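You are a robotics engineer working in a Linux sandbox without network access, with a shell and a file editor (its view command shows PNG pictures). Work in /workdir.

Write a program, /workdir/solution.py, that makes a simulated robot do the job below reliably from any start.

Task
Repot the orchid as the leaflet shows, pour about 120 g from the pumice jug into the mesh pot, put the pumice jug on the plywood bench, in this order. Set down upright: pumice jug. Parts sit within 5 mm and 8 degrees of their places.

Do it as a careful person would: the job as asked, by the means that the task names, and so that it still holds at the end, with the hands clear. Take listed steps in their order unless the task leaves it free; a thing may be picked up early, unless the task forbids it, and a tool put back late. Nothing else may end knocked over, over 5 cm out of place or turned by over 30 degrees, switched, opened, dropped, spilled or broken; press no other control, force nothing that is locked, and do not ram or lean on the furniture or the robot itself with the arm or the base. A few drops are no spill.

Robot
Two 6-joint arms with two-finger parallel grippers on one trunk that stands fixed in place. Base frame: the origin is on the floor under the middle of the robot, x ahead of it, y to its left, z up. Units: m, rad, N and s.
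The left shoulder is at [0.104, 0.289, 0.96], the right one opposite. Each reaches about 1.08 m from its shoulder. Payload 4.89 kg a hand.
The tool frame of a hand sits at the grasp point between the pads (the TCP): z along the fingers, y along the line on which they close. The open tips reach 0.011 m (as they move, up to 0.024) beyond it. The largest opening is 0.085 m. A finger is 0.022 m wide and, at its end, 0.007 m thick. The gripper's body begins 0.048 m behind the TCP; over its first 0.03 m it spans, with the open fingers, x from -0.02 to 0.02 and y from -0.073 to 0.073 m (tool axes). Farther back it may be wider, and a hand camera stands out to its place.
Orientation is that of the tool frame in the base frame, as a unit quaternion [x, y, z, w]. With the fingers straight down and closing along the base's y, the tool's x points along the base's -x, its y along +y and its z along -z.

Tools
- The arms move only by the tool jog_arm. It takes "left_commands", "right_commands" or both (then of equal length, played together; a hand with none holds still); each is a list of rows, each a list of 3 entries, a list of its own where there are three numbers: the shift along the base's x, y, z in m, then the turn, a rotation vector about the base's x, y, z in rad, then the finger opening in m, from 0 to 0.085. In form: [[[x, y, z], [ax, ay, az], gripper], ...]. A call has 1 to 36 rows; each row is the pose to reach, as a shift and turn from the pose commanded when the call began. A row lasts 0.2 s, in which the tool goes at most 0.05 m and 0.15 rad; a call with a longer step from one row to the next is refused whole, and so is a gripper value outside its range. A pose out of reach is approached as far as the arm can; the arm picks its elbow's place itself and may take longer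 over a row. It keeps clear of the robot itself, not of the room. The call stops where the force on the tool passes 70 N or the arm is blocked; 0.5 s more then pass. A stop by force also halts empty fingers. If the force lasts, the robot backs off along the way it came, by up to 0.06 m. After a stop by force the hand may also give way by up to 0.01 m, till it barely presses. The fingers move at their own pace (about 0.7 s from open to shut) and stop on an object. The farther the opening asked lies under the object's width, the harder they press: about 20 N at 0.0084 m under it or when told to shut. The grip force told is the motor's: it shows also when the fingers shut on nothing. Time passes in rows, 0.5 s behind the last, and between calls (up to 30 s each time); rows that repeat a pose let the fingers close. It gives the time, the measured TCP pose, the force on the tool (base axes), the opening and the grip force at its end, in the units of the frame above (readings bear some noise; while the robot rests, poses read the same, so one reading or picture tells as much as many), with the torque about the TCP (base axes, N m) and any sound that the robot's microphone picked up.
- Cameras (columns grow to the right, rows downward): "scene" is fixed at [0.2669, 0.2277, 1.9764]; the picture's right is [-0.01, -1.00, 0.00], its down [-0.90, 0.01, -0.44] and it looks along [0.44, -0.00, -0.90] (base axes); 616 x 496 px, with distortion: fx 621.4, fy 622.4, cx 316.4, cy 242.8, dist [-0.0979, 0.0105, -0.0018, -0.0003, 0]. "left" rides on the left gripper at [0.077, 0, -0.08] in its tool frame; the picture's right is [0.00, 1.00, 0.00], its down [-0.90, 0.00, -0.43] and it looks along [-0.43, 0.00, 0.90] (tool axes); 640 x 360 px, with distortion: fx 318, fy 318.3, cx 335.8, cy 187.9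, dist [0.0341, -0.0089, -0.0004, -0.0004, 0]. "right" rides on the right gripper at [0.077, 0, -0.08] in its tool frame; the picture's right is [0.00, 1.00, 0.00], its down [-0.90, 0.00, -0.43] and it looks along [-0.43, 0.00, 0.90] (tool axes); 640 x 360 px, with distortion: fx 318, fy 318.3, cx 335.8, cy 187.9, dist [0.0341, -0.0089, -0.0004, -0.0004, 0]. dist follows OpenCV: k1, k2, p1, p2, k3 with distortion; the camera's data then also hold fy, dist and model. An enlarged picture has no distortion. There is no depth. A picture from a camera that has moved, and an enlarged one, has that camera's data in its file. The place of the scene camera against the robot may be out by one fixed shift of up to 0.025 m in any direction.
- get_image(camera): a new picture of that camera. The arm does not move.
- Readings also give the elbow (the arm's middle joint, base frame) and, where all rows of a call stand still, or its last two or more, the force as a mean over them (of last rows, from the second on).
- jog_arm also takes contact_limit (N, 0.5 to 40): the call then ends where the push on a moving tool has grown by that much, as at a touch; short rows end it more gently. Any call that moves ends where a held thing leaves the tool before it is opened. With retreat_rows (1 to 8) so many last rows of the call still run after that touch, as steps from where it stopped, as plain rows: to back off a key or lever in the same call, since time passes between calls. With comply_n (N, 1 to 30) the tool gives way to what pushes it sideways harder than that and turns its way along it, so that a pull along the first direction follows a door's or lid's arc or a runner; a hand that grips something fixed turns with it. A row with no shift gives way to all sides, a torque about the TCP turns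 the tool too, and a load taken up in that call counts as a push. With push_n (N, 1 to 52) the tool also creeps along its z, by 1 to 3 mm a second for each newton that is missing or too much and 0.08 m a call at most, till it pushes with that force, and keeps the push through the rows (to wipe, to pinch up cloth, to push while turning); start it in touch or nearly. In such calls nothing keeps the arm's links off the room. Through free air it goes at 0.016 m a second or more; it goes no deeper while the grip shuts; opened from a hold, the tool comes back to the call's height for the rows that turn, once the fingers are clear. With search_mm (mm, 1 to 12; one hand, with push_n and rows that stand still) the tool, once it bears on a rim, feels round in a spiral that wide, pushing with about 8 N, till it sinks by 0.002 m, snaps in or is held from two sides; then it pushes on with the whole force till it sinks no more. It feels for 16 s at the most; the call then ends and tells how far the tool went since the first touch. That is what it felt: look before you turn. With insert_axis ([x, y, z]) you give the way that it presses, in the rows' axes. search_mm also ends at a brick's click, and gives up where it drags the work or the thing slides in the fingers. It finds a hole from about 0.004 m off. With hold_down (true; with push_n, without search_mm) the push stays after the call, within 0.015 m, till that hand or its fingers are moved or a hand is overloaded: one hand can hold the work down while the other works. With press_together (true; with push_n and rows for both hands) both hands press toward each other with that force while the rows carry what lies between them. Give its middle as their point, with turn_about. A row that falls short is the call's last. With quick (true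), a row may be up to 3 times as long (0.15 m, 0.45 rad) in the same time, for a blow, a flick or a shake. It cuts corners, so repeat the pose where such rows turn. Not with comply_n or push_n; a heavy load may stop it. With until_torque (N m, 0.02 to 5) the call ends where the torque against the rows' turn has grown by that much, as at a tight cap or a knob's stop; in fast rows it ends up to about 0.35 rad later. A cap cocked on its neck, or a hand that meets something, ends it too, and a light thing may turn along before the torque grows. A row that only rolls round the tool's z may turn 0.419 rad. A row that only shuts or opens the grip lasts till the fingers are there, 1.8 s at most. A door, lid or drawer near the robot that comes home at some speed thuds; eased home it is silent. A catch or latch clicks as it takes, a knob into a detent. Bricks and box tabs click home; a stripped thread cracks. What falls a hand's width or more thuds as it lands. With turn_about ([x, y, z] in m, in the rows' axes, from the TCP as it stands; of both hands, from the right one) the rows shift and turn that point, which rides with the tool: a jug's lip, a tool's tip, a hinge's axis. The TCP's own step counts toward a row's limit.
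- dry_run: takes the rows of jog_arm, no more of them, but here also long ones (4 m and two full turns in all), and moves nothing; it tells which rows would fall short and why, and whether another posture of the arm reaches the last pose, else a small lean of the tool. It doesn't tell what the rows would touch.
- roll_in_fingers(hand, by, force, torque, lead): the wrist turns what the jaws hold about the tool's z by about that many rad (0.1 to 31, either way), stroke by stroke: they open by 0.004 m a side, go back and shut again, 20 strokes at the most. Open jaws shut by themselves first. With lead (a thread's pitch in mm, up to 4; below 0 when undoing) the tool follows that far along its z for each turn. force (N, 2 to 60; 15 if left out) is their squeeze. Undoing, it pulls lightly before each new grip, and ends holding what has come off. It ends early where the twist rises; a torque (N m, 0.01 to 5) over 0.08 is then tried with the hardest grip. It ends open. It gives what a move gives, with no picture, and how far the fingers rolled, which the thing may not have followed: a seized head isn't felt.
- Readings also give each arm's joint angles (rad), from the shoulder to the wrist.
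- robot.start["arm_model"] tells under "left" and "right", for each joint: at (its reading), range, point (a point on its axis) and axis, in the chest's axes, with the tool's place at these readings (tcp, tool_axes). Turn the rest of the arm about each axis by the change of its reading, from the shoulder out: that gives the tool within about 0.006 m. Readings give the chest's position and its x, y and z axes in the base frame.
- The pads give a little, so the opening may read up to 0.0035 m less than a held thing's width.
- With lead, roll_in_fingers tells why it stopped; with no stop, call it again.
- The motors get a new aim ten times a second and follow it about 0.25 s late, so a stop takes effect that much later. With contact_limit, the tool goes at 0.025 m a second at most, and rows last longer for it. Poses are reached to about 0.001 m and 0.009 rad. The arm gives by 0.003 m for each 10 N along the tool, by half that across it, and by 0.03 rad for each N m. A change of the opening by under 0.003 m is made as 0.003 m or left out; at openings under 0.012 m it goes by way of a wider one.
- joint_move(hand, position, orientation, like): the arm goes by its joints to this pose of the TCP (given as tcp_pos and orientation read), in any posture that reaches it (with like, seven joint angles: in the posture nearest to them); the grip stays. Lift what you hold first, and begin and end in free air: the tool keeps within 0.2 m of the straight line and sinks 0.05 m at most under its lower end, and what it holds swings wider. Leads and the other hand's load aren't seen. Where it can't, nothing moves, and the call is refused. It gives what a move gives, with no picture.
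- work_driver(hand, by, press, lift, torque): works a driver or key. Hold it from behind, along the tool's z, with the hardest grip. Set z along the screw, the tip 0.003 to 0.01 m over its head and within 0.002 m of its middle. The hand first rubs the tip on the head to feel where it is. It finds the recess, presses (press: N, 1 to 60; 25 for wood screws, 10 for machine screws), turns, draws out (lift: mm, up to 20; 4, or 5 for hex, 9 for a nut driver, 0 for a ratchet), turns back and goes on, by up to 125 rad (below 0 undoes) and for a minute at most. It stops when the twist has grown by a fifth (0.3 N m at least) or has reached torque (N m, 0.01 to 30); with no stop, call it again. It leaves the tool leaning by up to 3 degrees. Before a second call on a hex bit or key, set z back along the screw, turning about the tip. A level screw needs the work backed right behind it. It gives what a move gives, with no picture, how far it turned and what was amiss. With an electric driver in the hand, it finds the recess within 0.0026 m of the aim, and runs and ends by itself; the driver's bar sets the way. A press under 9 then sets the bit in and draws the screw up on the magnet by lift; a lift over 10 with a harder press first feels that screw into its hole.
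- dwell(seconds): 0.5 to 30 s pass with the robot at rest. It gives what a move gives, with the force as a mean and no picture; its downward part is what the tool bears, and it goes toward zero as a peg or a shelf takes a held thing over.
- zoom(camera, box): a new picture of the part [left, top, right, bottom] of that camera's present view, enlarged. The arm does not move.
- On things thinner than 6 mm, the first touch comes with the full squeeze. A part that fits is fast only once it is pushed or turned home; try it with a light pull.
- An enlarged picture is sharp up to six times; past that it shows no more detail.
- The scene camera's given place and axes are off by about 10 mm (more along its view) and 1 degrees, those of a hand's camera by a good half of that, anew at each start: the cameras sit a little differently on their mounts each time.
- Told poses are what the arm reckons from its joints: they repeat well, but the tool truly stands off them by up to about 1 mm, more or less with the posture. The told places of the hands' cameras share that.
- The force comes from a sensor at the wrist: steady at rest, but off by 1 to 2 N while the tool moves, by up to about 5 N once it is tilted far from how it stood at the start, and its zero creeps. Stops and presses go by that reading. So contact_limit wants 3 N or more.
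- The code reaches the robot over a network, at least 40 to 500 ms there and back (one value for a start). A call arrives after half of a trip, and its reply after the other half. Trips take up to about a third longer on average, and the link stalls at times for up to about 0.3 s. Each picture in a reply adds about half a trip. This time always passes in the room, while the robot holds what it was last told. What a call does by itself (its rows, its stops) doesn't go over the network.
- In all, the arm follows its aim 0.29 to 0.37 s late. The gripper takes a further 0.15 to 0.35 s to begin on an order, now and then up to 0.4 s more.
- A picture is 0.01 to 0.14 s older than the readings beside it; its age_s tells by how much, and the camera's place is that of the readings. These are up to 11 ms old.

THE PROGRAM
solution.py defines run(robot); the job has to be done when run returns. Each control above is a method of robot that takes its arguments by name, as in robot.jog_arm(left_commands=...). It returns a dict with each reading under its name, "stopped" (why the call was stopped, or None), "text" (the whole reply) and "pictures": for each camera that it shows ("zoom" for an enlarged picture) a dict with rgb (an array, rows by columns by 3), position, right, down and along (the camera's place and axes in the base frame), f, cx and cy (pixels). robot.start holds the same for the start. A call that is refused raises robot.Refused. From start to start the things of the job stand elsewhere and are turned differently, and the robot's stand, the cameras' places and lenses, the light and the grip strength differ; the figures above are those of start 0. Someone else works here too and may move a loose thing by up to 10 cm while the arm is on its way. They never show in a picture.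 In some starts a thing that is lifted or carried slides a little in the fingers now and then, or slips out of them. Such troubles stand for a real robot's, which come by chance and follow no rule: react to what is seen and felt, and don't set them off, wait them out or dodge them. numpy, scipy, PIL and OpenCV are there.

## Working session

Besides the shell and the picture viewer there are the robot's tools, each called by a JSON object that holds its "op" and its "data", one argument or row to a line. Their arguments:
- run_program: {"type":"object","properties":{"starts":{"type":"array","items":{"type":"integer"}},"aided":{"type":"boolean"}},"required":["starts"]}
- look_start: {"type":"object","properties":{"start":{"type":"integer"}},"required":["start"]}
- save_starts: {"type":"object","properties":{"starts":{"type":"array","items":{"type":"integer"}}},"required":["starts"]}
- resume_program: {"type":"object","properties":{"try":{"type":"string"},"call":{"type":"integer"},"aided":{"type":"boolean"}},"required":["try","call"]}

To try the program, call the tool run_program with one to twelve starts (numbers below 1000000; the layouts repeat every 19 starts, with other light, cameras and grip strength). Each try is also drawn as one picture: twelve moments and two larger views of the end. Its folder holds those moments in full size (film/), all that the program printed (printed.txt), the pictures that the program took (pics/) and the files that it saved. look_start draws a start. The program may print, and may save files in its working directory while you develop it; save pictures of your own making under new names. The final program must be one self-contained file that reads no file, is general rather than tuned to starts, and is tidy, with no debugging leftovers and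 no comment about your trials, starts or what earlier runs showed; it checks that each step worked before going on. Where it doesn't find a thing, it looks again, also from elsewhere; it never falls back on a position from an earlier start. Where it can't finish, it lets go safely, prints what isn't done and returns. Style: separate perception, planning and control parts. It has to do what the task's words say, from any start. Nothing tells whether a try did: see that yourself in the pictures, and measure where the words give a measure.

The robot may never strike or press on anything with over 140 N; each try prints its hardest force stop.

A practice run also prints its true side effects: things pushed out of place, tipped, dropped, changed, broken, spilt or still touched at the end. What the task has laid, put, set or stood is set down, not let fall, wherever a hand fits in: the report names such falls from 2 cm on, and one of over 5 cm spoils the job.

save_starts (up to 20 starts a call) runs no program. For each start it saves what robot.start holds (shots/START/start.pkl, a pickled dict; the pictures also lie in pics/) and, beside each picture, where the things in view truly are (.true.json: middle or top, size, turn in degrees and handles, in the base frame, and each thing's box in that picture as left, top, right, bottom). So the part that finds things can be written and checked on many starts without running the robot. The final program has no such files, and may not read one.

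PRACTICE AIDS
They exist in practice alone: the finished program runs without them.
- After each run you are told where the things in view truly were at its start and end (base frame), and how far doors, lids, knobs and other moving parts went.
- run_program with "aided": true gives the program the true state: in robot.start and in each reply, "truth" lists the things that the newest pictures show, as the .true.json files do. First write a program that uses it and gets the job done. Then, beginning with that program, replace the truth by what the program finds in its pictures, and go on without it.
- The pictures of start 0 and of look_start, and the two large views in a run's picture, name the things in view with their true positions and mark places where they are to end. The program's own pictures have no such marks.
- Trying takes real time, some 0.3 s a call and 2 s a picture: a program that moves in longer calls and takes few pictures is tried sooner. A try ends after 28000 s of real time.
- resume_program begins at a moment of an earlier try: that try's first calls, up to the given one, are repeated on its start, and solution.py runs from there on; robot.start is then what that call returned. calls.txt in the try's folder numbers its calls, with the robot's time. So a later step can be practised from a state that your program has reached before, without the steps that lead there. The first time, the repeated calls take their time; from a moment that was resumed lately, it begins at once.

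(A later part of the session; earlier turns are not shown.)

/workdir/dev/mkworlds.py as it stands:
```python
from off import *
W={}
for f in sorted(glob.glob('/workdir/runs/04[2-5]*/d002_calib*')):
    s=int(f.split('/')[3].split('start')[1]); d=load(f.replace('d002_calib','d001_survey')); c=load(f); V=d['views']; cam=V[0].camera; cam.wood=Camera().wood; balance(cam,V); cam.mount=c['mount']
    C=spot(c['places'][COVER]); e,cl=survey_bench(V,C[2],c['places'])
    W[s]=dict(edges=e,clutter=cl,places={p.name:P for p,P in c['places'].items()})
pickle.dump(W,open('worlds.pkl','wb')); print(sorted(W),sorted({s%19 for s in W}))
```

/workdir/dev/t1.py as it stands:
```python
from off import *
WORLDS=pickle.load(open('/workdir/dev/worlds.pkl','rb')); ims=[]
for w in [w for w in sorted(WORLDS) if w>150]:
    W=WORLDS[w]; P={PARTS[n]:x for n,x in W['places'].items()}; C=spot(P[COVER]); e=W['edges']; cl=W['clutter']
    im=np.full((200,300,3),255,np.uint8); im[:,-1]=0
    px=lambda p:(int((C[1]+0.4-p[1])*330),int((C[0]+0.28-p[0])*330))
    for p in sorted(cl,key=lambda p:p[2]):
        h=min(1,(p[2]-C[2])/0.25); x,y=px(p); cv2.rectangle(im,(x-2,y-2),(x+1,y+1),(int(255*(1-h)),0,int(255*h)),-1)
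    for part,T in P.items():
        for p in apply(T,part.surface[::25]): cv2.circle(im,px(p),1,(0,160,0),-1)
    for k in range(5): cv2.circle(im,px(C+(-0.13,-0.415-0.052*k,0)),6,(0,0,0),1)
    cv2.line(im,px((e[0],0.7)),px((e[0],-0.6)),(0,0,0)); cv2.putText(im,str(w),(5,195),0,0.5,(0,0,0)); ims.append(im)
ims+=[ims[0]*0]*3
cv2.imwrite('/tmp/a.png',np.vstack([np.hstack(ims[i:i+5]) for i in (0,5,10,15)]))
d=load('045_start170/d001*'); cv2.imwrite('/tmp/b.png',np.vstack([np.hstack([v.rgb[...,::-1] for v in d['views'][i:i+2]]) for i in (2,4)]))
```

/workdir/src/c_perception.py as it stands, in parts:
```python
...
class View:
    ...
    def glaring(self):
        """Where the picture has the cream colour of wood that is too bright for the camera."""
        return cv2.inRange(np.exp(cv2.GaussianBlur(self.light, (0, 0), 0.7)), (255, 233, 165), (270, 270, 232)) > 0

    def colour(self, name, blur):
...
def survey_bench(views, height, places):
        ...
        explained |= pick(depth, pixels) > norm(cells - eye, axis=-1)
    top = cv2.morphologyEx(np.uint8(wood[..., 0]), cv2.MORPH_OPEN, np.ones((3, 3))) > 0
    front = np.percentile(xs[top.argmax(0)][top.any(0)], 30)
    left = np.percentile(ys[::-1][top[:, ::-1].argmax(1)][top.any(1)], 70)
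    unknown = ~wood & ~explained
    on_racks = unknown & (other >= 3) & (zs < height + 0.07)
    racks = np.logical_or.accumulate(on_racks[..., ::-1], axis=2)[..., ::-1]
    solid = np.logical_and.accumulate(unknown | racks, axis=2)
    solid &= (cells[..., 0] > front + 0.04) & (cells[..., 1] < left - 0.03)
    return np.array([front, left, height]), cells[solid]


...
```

View /tmp/a.png

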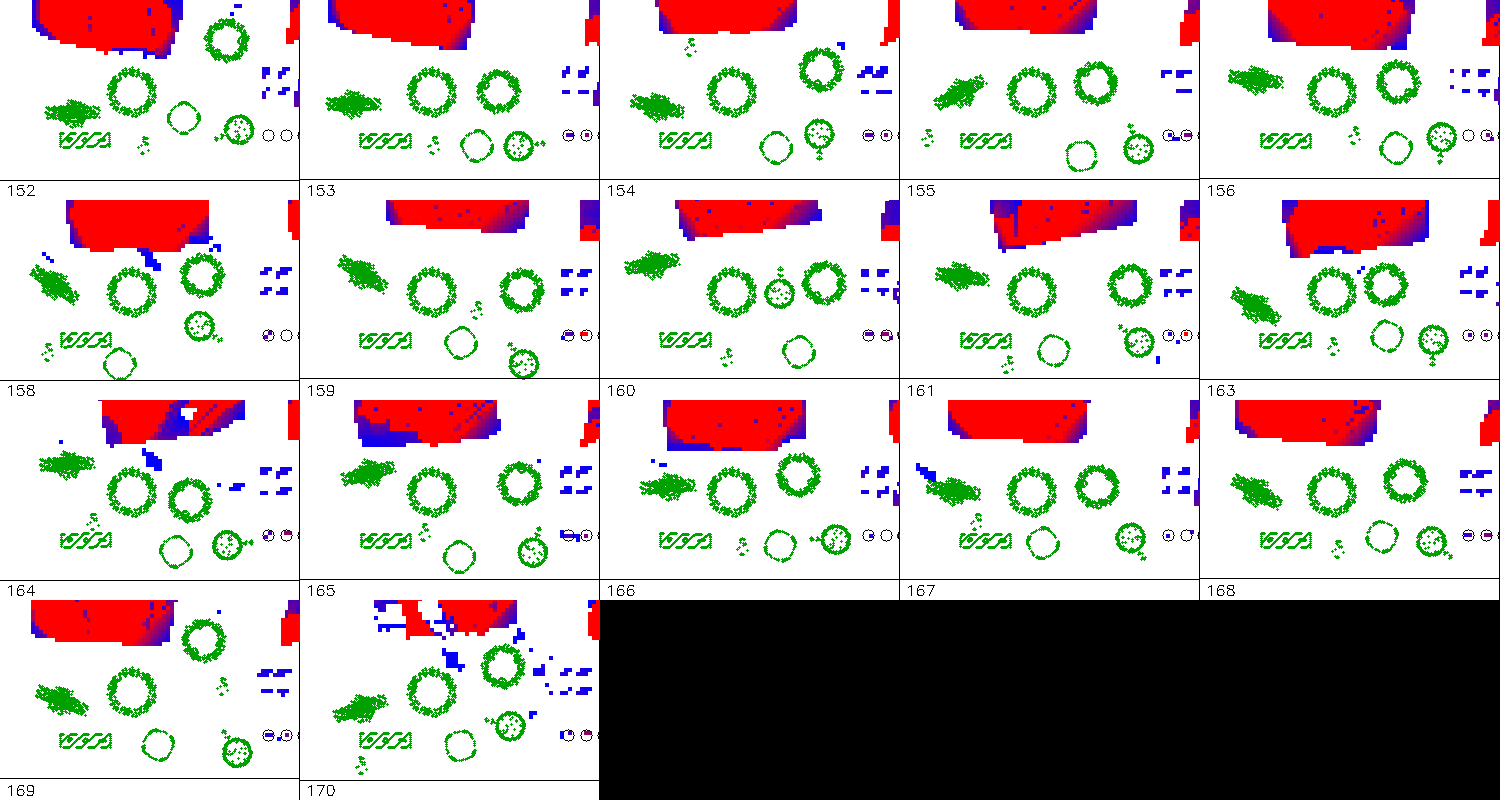

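```bash
cd /workdir; python3 - <<'E'
p='src/c_perception.py'; s=open(p).read()
s=s.replace('''        return cv2.inRange(np.exp(cv2.GaussianBlur(self.light, (0, 0), 0.7)), (255, 233, 165), (270, 270, 232)) > 0
''','''        red, green, blue = cv2.split(np.exp(cv2.GaussianBlur(self.light, (0, 0), 0.7)))
        return (red > 255) & (green - blue > 34) & (blue > 165)
''')
open(p,'w').write(s)
E
cd dev; python3 mkworlds.py; python3 t1.py
```

```text
[101, 103, 110, 114, 115, 116, 118, 119, 121, 123, 136, 152, 153, 154, 155, 156, 158, 159, 160, 161, 163, 164, 165, 166, 167, 168, 169, 170] [0, 1, 2, 3, 4, 5, 6, 7, 8, 9, 11, 12, 13, 14, 15, 16, 17, 18]
```

View /tmp/a.png

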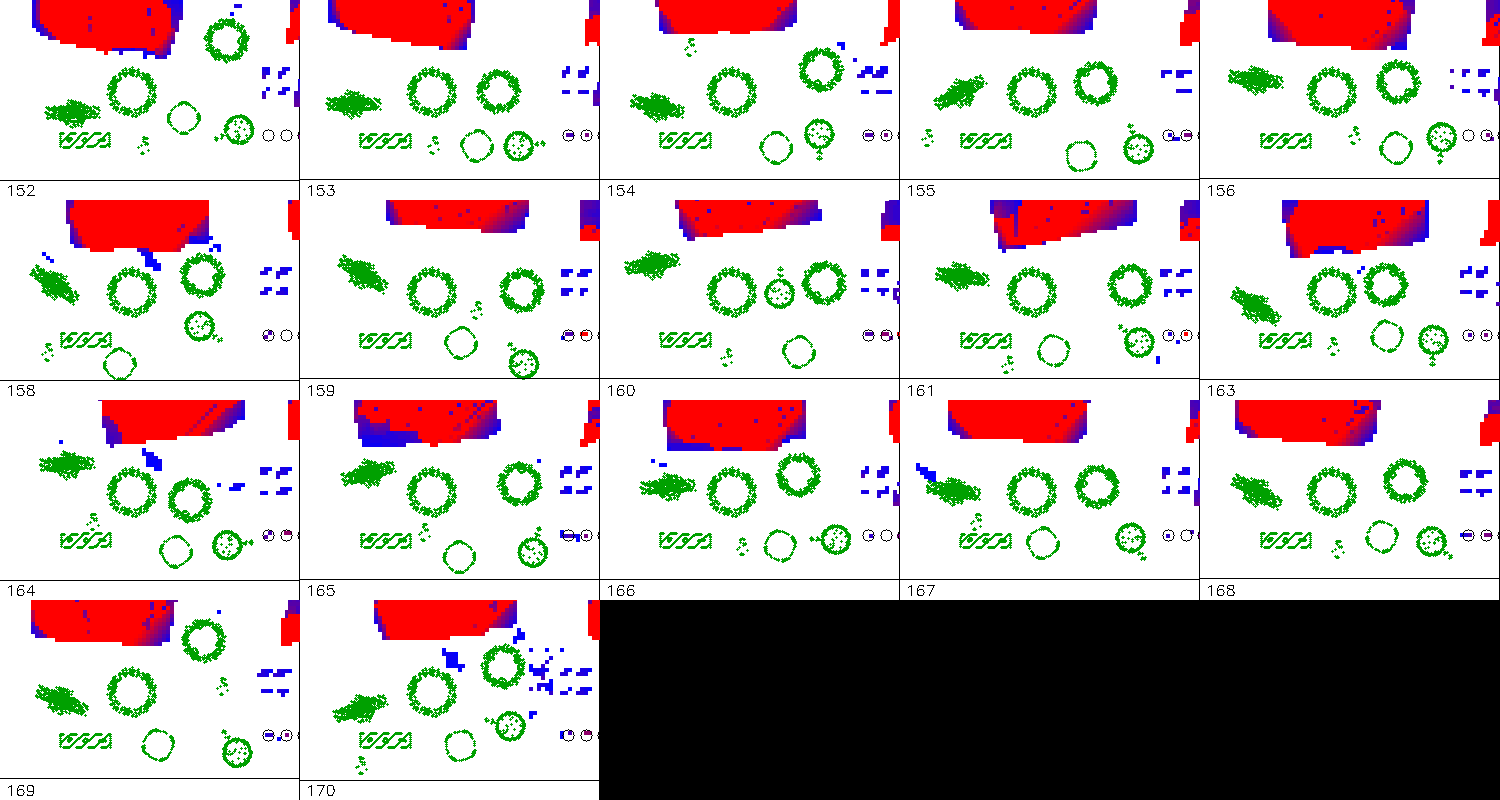

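```bash
cd /workdir; python3 - <<'E'
p='src/c_perception.py'; s=open(p).read()
s=s.replace("solid &= (cells[..., 0] > front + 0.04) & (cells[..., 1] < left - 0.03)","solid &= (cells > (front + 0.04, -np.inf, height)).all(-1) & (cells[..., 1] < left - 0.03)")
open(p,'w').write(s)
E
cd dev; python3 mkworlds.py >/dev/null; time python3 sim.py all "[0,1]" 152 153 154 155 156 119 158 159 160 161 163 164 165 166 167 168 169 170 > /tmp/sim1.txt; cut -c1-250 /tmp/sim1.txt
```

```text
152 0 C 0.88 0.26 jug -11,-32/112 ok @-15,-32 -5@-15,-32 +1  18s 
153 0 C 0.78 0.26 jug -16,-26/-83 ok @-15,-32 +10@-15,-32   18s 
154 0 C 0.78 0.16 jug -13,-26/-179 FAIL  +-5  5s {'While placing the air cone: there is no way to move the air cone.': 4}
156 0 C 0.73 0.26 jug -14,-33/176 ok @-12,-29 +10@-12,-29  gap 17 18s 
155 0 C 0.73 0.16 jug -17,-32/19 ok @-17,-32 +10@-17,-32 +1  28s 
119 0 C 0.78 0.16 jug -6,-31/6 ok @-17,-32 +0@-17,-32   17s 
159 0 C 0.68 0.16 jug -22,-28/34 ok @-17,-29 +10@-17,-29   19s 
158 0 C 0.88 0.16 jug -10,-21/-125 ok @-18,-32 -15@-18,-32 +1  37s 
161 0 C 0.68 0.16 jug -15,-33/50 ok @-17,-29 +10@-17,-29   23s 
160 0 C 0.68 0.21 jug -0,-14/-2 ok @-8,-23 +15@-8,-23   43s 
163 0 C 0.78 0.16 jug -14,-31/178 ok +5@-14,-31   17s 
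164 0 C 0.88 0.16 jug -16,-29/-83 ok @-18,-32 -15@-18,-32   15s 
165 0 C 0.78 0.16 jug -18,-31/-14 ok @-15,-29 +0@-15,-29   18s 
166 0 C 0.83 0.21 jug -14,-31/89 ok @-18,-32 +0@-17,-32   16s 
167 0 C 0.83 0.26 jug -14,-30/-148 ok @-15,-32 +0@-15,-32   25s 
168 0 C 0.73 0.16 jug -15,-30/-129 ok @-17,-29 +10@-17,-29   19s 
170 0 C 0.88 0.16 jug -10,-24/76 ok @-18,-32 -15@-18,-32   15s 
169 0 C 0.73 0.16 jug -18,-32/32 ok @-17,-32 +10@-17,-32   20s 
153 1 C 0.78 0.26 jug -16,-29/141 ok @-15,-32 +5@-15,-32   18s 
152 1 C 0.88 0.26 jug -18,-32/-27 ok @-15,-32 -5@-15,-32 +1  48s 
154 1 C 0.78 0.16 jug -11,-31/170 ok @-15,-29 +0@-15,-29 +1  30s 
156 1 C 0.73 0.26 jug -10,-32/-32 ok @-12,-29 +10@-12,-29   18s 
155 1 C 0.73 0.16 jug -19,-27/-33 ok @-17,-32 +10@-17,-32 +1  28s 
119 1 C 0.78 0.16 jug -13,-24/-64 ok @-15,-29 +0@-15,-29   16s 
158 1 C 0.88 0.16 jug -17,-20/44 ok @-18,-32 -15@-18,-32   22s 
159 1 C 0.68 0.16 jug -16,-25/43 ok @-17,-29 +10@-17,-29   18s 
160 1 C 0.68 0.21 jug -6,-14/116 FAIL  +-4  11s {'While placing the orchid: there is no way to move the orchid.': 4}
161 1 C 0.68 0.16 jug -12,-30/117 ok @-17,-29 +10@-17,-29   24s 
163 1 C 0.78 0.16 jug -15,-29/180 ok @-15,-29 +0@-15,-29   21s 
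165 1 C 0.78 0.16 jug -15,-31/154 ok +0@-15,-31   15s 
164 1 C 0.88 0.16 jug -13,-27/132 ok @-18,-32 -15@-18,-32 +1  24s 
167 1 C 0.83 0.26 jug -18,-31/130 ok +5@-18,-31   18s 
166 1 C 0.83 0.21 jug -7,-29/-5 ok @-18,-32 +0@-18,-32 +1  24s 
169 1 C 0.73 0.16 jug -18,-26/-35 FAIL  +-4  7s {'While placing the orchid: there is no way to move the orchid.': 4}
168 1 C 0.73 0.16 jug -16,-30/112 ok @-17,-32 +10@-17,-32   24s 
170 1 C 0.88 0.16 jug -15,-24/-22 ok @-18,-32 -15@-18,-32 +2  51s 
real	6m53.584s
user	13m2.344s
sys	0m0.913s
```

```bash
cd /workdir; ls; ls src dev runs | head -120; wc -l src/*; cat build.sh
```

```text
build.sh
dev
mont.py
pics
runs
shots
solution.py
src
start0
dev:
aided.py
ba0.py
ba1.py
cal.pkl
dat.py
e1.py
e10.py
e11.py
e12.py
e13.py
e14.py
e15.py
e16.py
e2.py
e3.py
e4.py
e5.py
e6.py
e7.py
e8.py
e9.py
gauge0.py
lay.py
lib0.py
lib1.py
logs.py
meas.py
mkworlds.py
mont.py
off.py
orch1.py
orch2.py
orch3.py
orch4.py
pt.py
resume.py
sim.py
t1.py
t2.py
t_bench.py
t_cal.py
t_cov.py
t_dbg.py
t_hand.py
t_jug.py
t_kin.py
t_look.py
t_pg.py
t_plan.py
t_pour.py
t_seat.py
trace.py
vis0.py
world0.py
worlds.pkl
x1.py
x2.py
x_dry.py
x_pour.py
x_survey.py

runs:
002_start0
003_start10
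004_start10
005_start10
006_start10
007_start10
008_start9
009_start11
009_start16
009_start2
009_start3
009_start5
009_start7
009_start8
009_start9
010_start10
011_start10
012_start10
013_start10
014_start10
015_start10
016_start10
017_start10
018_start10
019_start10
020_start10
021_start10
022_start10
023_start0
023_start1
023_start12
023_start18
023_start2
023_start3
023_start4
023_start5
023_start6
023_start7
024_start3
025_start2
026_start2
027_start2
028_start2
029_start114
029_start117
030_start100
030_start101
030_start102
030_start103
030_start104
030_start105
030_start106
030_start107
030_start108
030_start109
030_start110
030_start111
  140 src/a_geometry.py
  152 src/b_kit.py
  453 src/c_perception.py
  341 src/d_planning.py
   66 src/e_control.py
  427 src/f_job.py
 1579 total
#!/bin/bash
cd /workdir; cat src/[a-f]_*.py > solution.py
for f in "$@"; do grep -v "^from lay\|^sys.path" dev/$f.py >> solution.py; done
python3 -c "import ast;ast.parse(open('/workdir/solution.py').read())"
```

```bash
cd /workdir; cat src/a_geometry* src/b_kit*
```

```text
"""Repot an orchid and top it up with pumice.

The left arm does the work; the right one lends its camera. Poses are 4x4 matrices in the base
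frame, lengths are metres and angles degrees. A thing's frame lies in the middle of its foot.
The file has five parts: geometry and the kit, perception, planning, control, and the job.
"""
from collections import Counter
from contextlib import suppress
from dataclasses import dataclass, replace
from functools import cached_property, lru_cache, partial
from itertools import islice, product

import cv2
import numpy as np
from scipy.ndimage import map_coordinates
from scipy.optimize import least_squares
from scipy.spatial import cKDTree
from scipy.spatial.transform import Rotation

# ======================================================================================
# Geometry
# ======================================================================================

X, Y, Z = np.eye(3)
DOWN = np.diag([-1.0, 1.0, -1.0, 1.0])
norm = np.linalg.norm
inv = np.linalg.inv


class Failed(Exception):
    """A step did not work out; the message says what was seen or felt."""


def toward(yaw):
    return np.array([np.cos(np.radians(yaw)), np.sin(np.radians(yaw)), 0.0])


def bearing(vector):
    return np.degrees(np.arctan2(vector[1], vector[0]))


def wrap(angle, period=360):
    return (angle + period / 2) % period - period / 2


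def rigid(position=(0, 0, 0), rotvec=(0, 0, 0)):
    pose = np.eye(4)
    pose[:3, :3] = cv2.Rodrigues(np.array(rotvec, float))[0]
    pose[:3, 3] = position
    return pose


def rigids(changes):
    """Poses from rows of a shift and a rotation vector."""
    poses = np.tile(np.eye(4), (len(changes), 1, 1))
    poses[:, :3, :3] = Rotation.from_rotvec(changes[:, 3:]).as_matrix()
    poses[:, :3, 3] = changes[:, :3]
    return poses


def turn(axis, angle):
    return rigid(rotvec=np.radians(angle) * np.asarray(axis))


def at(position, yaw=0.0):
    return rigid(position, np.radians(yaw) * Z)


def spot(pose):
    return pose[..., :3, 3]


def yaw_of(pose):
    return bearing(pose[:3, 0])


def tilt_of(pose):
    return np.degrees(np.arccos(np.clip(pose[2, 2], -1, 1)))


def rotvec(start, end):
    return Rotation.from_matrix(end[:3, :3] @ start[:3, :3].T).as_rotvec()


def apply(pose, points):
    return points @ np.swapaxes(pose[..., :3, :3], -1, -2) + (
        pose[..., None, :3, 3] if pose.ndim > 2 else pose[:3, 3])


def resample(poses, step, angle):
    """The path through the poses, without its first one, in pieces of at most step and angle."""
    out = []
    for start, end in zip(poses, poses[1:]):
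        move, swing = spot(end) - spot(start), rotvec(start, end)
        count = max(1, int(np.ceil(max(norm(move) / step, np.degrees(norm(swing)) / angle))))
        for part in np.arange(1, count + 1) / count:
            pose = rigid(rotvec=swing * part) @ start
            pose[:3, 3] = spot(start) + move * part
            out.append(pose)
    return out


def line(start, end, step):
    start, end = np.array(start, float), np.array(end, float)
    return np.linspace(start, end, int(np.ceil(norm(end - start) / step)) + 1)


def circle(radius, height, count, middle=(0, 0)):
    angle = np.linspace(0, 2 * np.pi, count, endpoint=False)
    return np.c_[middle[0] + radius * np.cos(angle), middle[1] + radius * np.sin(angle),
                 np.full(count, height)]


def dashes(points):
    """Short strokes, as pairs of points, along the line through the points."""
    middles = (points[1:] + points[:-1]) / 2
    return np.stack([middles, middles + np.diff(points, axis=0) / 100], 1)


def ring(radius, height, count, middle=(0, 0)):
    points = circle(radius, height, count, middle)
    return np.stack([points, points + (np.roll(points, -1, 0) - np.roll(points, 1, 0)) / 100], 1)


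def chain(*corners, step=0.005):
    return np.vstack([dashes(line(a, b, step)) for a, b in zip(corners, corners[1:])])


def lathe(*profile, middle=(0, 0), step=0.003):
    """Points on the surface swept by a profile of (radius, height) corners."""
    return np.vstack([circle(r, z, 1 + int(2 * np.pi * r / step), middle)
                      for a, b in zip(profile, profile[1:]) for r, z in line(a, b, step)])


def block(low, high, step=0.003):
    """Points on the faces of a box."""
    axes = [line([a], [b], step)[:, 0] for a, b in zip(low, high)]
    grid = np.stack(np.meshgrid(*axes), -1).reshape(-1, 3)
    return grid[(np.isclose(grid, low) | np.isclose(grid, high)).any(1)]


# ======================================================================================
# The kit: shapes of its parts, where they belong and how they can be held
# ======================================================================================

COVER_RIM, COVER_HEIGHT = 0.0745, 0.115
MESH_RIM, MESH_HEIGHT = 0.0662, 0.105
JUG_RIM, JUG_HEIGHT = 0.043, 0.125
HANDLE_CORNER, HANDLE_DEPTH = np.array([0.061, 0, 0.096]), 0.011
GRAMS_TO_POUR, GRAMS_A_METRE = 120, 2520       # the latter: pumice in the jug, by its level
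CANE_TUBE = at(0.047 * X)
GAUGE_TUBE = at(0.045 * toward(-118))
TAG_SLOT = at(0.048 * toward(118), 118)
LEAF_FAN = ((0.075, -0.029, 0.029), (0.125, -0.030, 0.030), (0.160, -0.045, 0.042),
            (0.185, -0.074, 0.073), (0.235, -0.082, 0.078), (0.252, -0.086, -0.020))


@dataclass(frozen=True)
class Grasp:
    tool: np.ndarray      # the tool in the thing's frame
    back: np.ndarray      # from there to where the open hand is clear of the thing
    cost: float = 0.0


@dataclass(frozen=True, eq=False)
class Part:
    """A thing and one way to handle it; parts of the same name stand for the same thing."""
    name: str
    surface: np.ndarray
    grasps: tuple = ()
    period: int = 360           # it is the same after a turn by this much
    opening: float = 0.0        # fingers on the way in
    squeeze: float = 0.0        # opening asked for when gripping
    release: float = 0.0        # fingers on the way out
    held: tuple = (0.0, 0.0)    # range of the opening read with the thing in the hand
    lift: float = 0.03          # way up that frees it where it first stands
    entry: float = 0.03         # way down into its place
    leans: tuple = ((0, 0),)    # how far it may lean at the foot and the top of those ways
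    foot: float = 0.0           # height of its foot over the bench where it first stands
    slack: float = np.inf       # least slide in the fingers that the hand's camera can tell

    def __eq__(self, other):
        return self.name == other.name

    def __hash__(self):
        return hash(self.name)


def finger_tip(opening):
    """How far the finger tips reach beyond the TCP."""
    return np.sqrt(0.057 ** 2 - (opening / 2 - 0.005) ** 2) - 0.0328


def pinch(tips, yaw, lean, reach=0.024):
    """Tool with its finger tips at a point, closing across yaw and leaning toward it."""
    return at(tips, yaw) @ turn(Y, lean) @ DOWN @ at(-reach * Z)


def corner_pinch(corner, yaw, lean):
    """As pinch, placed by the pads' leading corner, which is the higher one."""
    return pinch(corner, yaw, lean) @ at(-np.sign(lean) * 0.011 * X)


def rim_pinches(radius, height, slope, depth, azimuths):
    grasps = []
    for azimuth, side, lean in product(azimuths, (90, -90), (0, 15, -15, 30, -30, 45, -45, 55, -55)):
        wall = turn(Z, azimuth) @ at([radius, 0, height]) @ turn(Y, slope)
        tips = (0.008 * abs(np.sin(np.radians(lean))) - depth) * Z
        grasps.append(Grasp(wall @ pinch(tips, side, lean), wall[:3, 2] * 0.045, abs(lean) / 45))
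    return tuple(grasps)


def orchid_surface():
    height, left, right = np.array(LEAF_FAN).T
    rows = [block((np.interp(z, height, left), -0.014, z), (np.interp(z, height, right), 0.02, z),
                  0.004) for z in np.arange(0.075, 0.253, 0.004)]
    return np.vstack(rows + [lathe((0.024, 0.006), (0.024, 0.075))])


def handle_surface():
    bends = ((0.042, 0, 0.103), (0.066, 0, 0.102), (0.0745, 0, 0.093), (0.0745, 0, 0.04),
             (0.04, 0, 0.025))
    core = np.vstack([line(a, b, 0.003) for a, b in zip(bends, bends[1:])])
    return np.vstack([core + 0.0055 * side for side in (X, -X, Y, -Y, Z, -Z)])


def along_tool(tool, way, cost=0.0):
    return Grasp(tool, -way * tool[:3, 2], cost)


COVER = Part("cover pot", np.vstack([lathe((0.05, 0.008), (0.07, 0.115), (COVER_RIM, 0.115)),
                                     lathe((COVER_RIM, 0.115), (0.055, 0), step=0.005)]), period=15)
OLD_POT = Part("old pot", lathe((0.03, 0), (0.038, 0.07), (0.044, 0.072)))
HOLDER = Part("holder", block((-0.02, -0.075, 0), (0.02, 0.075, 0.035)))
RISER = Part(
    "riser", lathe((0.043, 0), (0.043, 0.02), (0.047, 0.02), (0.047, 0)),
    tuple(Grasp(pinch([0.025, 0, 0.01], 180, lean), 0.05 * Z, abs(lean - 15) / 20)
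          for lean in (15, 10, 20)),
    period=60, opening=0.016, release=0.013, held=(0.0015, 0.0045), entry=0.12, slack=0.002)
MESH = Part(
    "mesh pot",
    np.vstack([lathe((0.045, 0), (0.06, 0.105), (MESH_RIM, 0.105), (0.063, 0.098), (0.047, 0))]
              + [lathe((r, 0.105), (r, 0.055), middle=spot(tube))
                 for tube, r in ((CANE_TUBE, 0.0073), (GAUGE_TUBE, 0.01), (TAG_SLOT, 0.01))]),
    rim_pinches(0.0597, MESH_HEIGHT, 9, 0.013, (45, 60, 75, 160, 180, 200, 285, 300, 315)),
    opening=0.024, release=0.016, held=(0.002, 0.007), entry=0.105, slack=0.001)
CONE = Part(
    "air cone", lathe((0.024, 0), (0.024, 0.004), (0.0115, 0.004), (0.0115, 0.035), (0.004, 0.048)),
    tuple(along_tool(pinch(0.027 * Z, 0, lean, 0.023), 0.06, abs(lean) / 30)
          for lean in (0, 20, -20, 40, -40)),
    period=15, opening=0.04, squeeze=0.012, release=0.027, held=(0.018, 0.026), entry=0.115, slack=0.003)
ORCHID = Part(
    "orchid", orchid_surface(),
    tuple(Grasp(at([0.015, 0, 0.2], yaw) @ DOWN, 0.08 * Z) for yaw in (0, 180)),
    opening=0.08, squeeze=0.016, release=0.045, held=(0.022, 0.032), lift=0.085, entry=0.11,
    leans=((0, 0), (0, 5), (0, 9), (2, 11), (4, 13), (6, 15)), foot=0.004, slack=0.009)
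CANE = Part(
    "cane", lathe((0.0035, 0), (0.0035, 0.2), (0, 0.2)),
    tuple(Grasp(pinch([-0.006 * np.sin(np.radians(lean)), 0, 0.175], 0, lean), 0.045 * Z,
                abs(lean) / 30) for lean in (0, 10, 20, 30, -10, -20, -30)),
    period=15, opening=0.03, release=0.016, held=(0.004, 0.009), lift=0.045, entry=0.06, foot=0.006)
GAUGE = Part(
    "gauge", lathe((0.006, 0), (0.006, 0.091), (0, 0.091)),
    tuple(along_tool(corner_pinch([-0.006 * np.sign(lean), 0, 0.076], 0, lean), 0.045,
                     abs(abs(lean) - 25) / 30) for lean in (25, 35, -25, -35)),
    period=15, opening=0.03, squeeze=0.004, release=0.02, held=(0.009, 0.014), lift=0.045, entry=0.06,
    foot=0.006)
TAG = Part(
    "name tag", block((-0.001, -0.009, 0), (0.001, 0.009, 0.09), 0.002),
    tuple(along_tool(corner_pinch(0.077 * Z - 0.002 * Y, side * 90, side * lean), 0.04,
                     abs(lean - 35) / 30) for side in (1, -1) for lean in (25, 35, 45, 55)),
    opening=0.018, release=0.01, held=(0.0008, 0.0035), lift=0.045, entry=0.05, foot=0.006)
JUG = Part(
    "pumice jug",
    np.vstack([lathe((0.039, 0), (JUG_RIM, 0.125), (0.039, 0.125), (0.037, 0.09), (0, 0.09)),
               handle_surface()]),
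    rim_pinches(0.0405, JUG_HEIGHT, 1, 0.021, range(45, 316, 45)),
    opening=0.025, release=0.02, held=(0.002, 0.009), lift=0.02, entry=0.02)
JUG_BY_HANDLE = Part(
    "pumice jug", JUG.surface,
    tuple(along_tool(at(HANDLE_CORNER, 180) @ turn(Y, dip - 90) @ DOWN @ at(-HANDLE_DEPTH * Z), 0.045)
          for dip in (20, 15, 10, 5, 0, -5, -10, -15)),
    opening=0.04, release=0.04, held=(0.008, 0.013))

# The leaflet's steps: each part, what it goes into, and its place in the frame of that.
SEATS = {RISER: (COVER, at(0.008 * Z, 90)),
         MESH: (COVER, at(0.028 * Z)),
         CONE: (MESH, at(0.004 * Z, -62)),
         ORCHID: (MESH, at(0.004 * Z, -90)),
         CANE: (MESH, CANE_TUBE @ at(0.064 * Z)),
         GAUGE: (MESH, GAUGE_TUBE @ at(0.064 * Z)),
         TAG: (MESH, TAG_SLOT @ at(0.074 * Z))}
```

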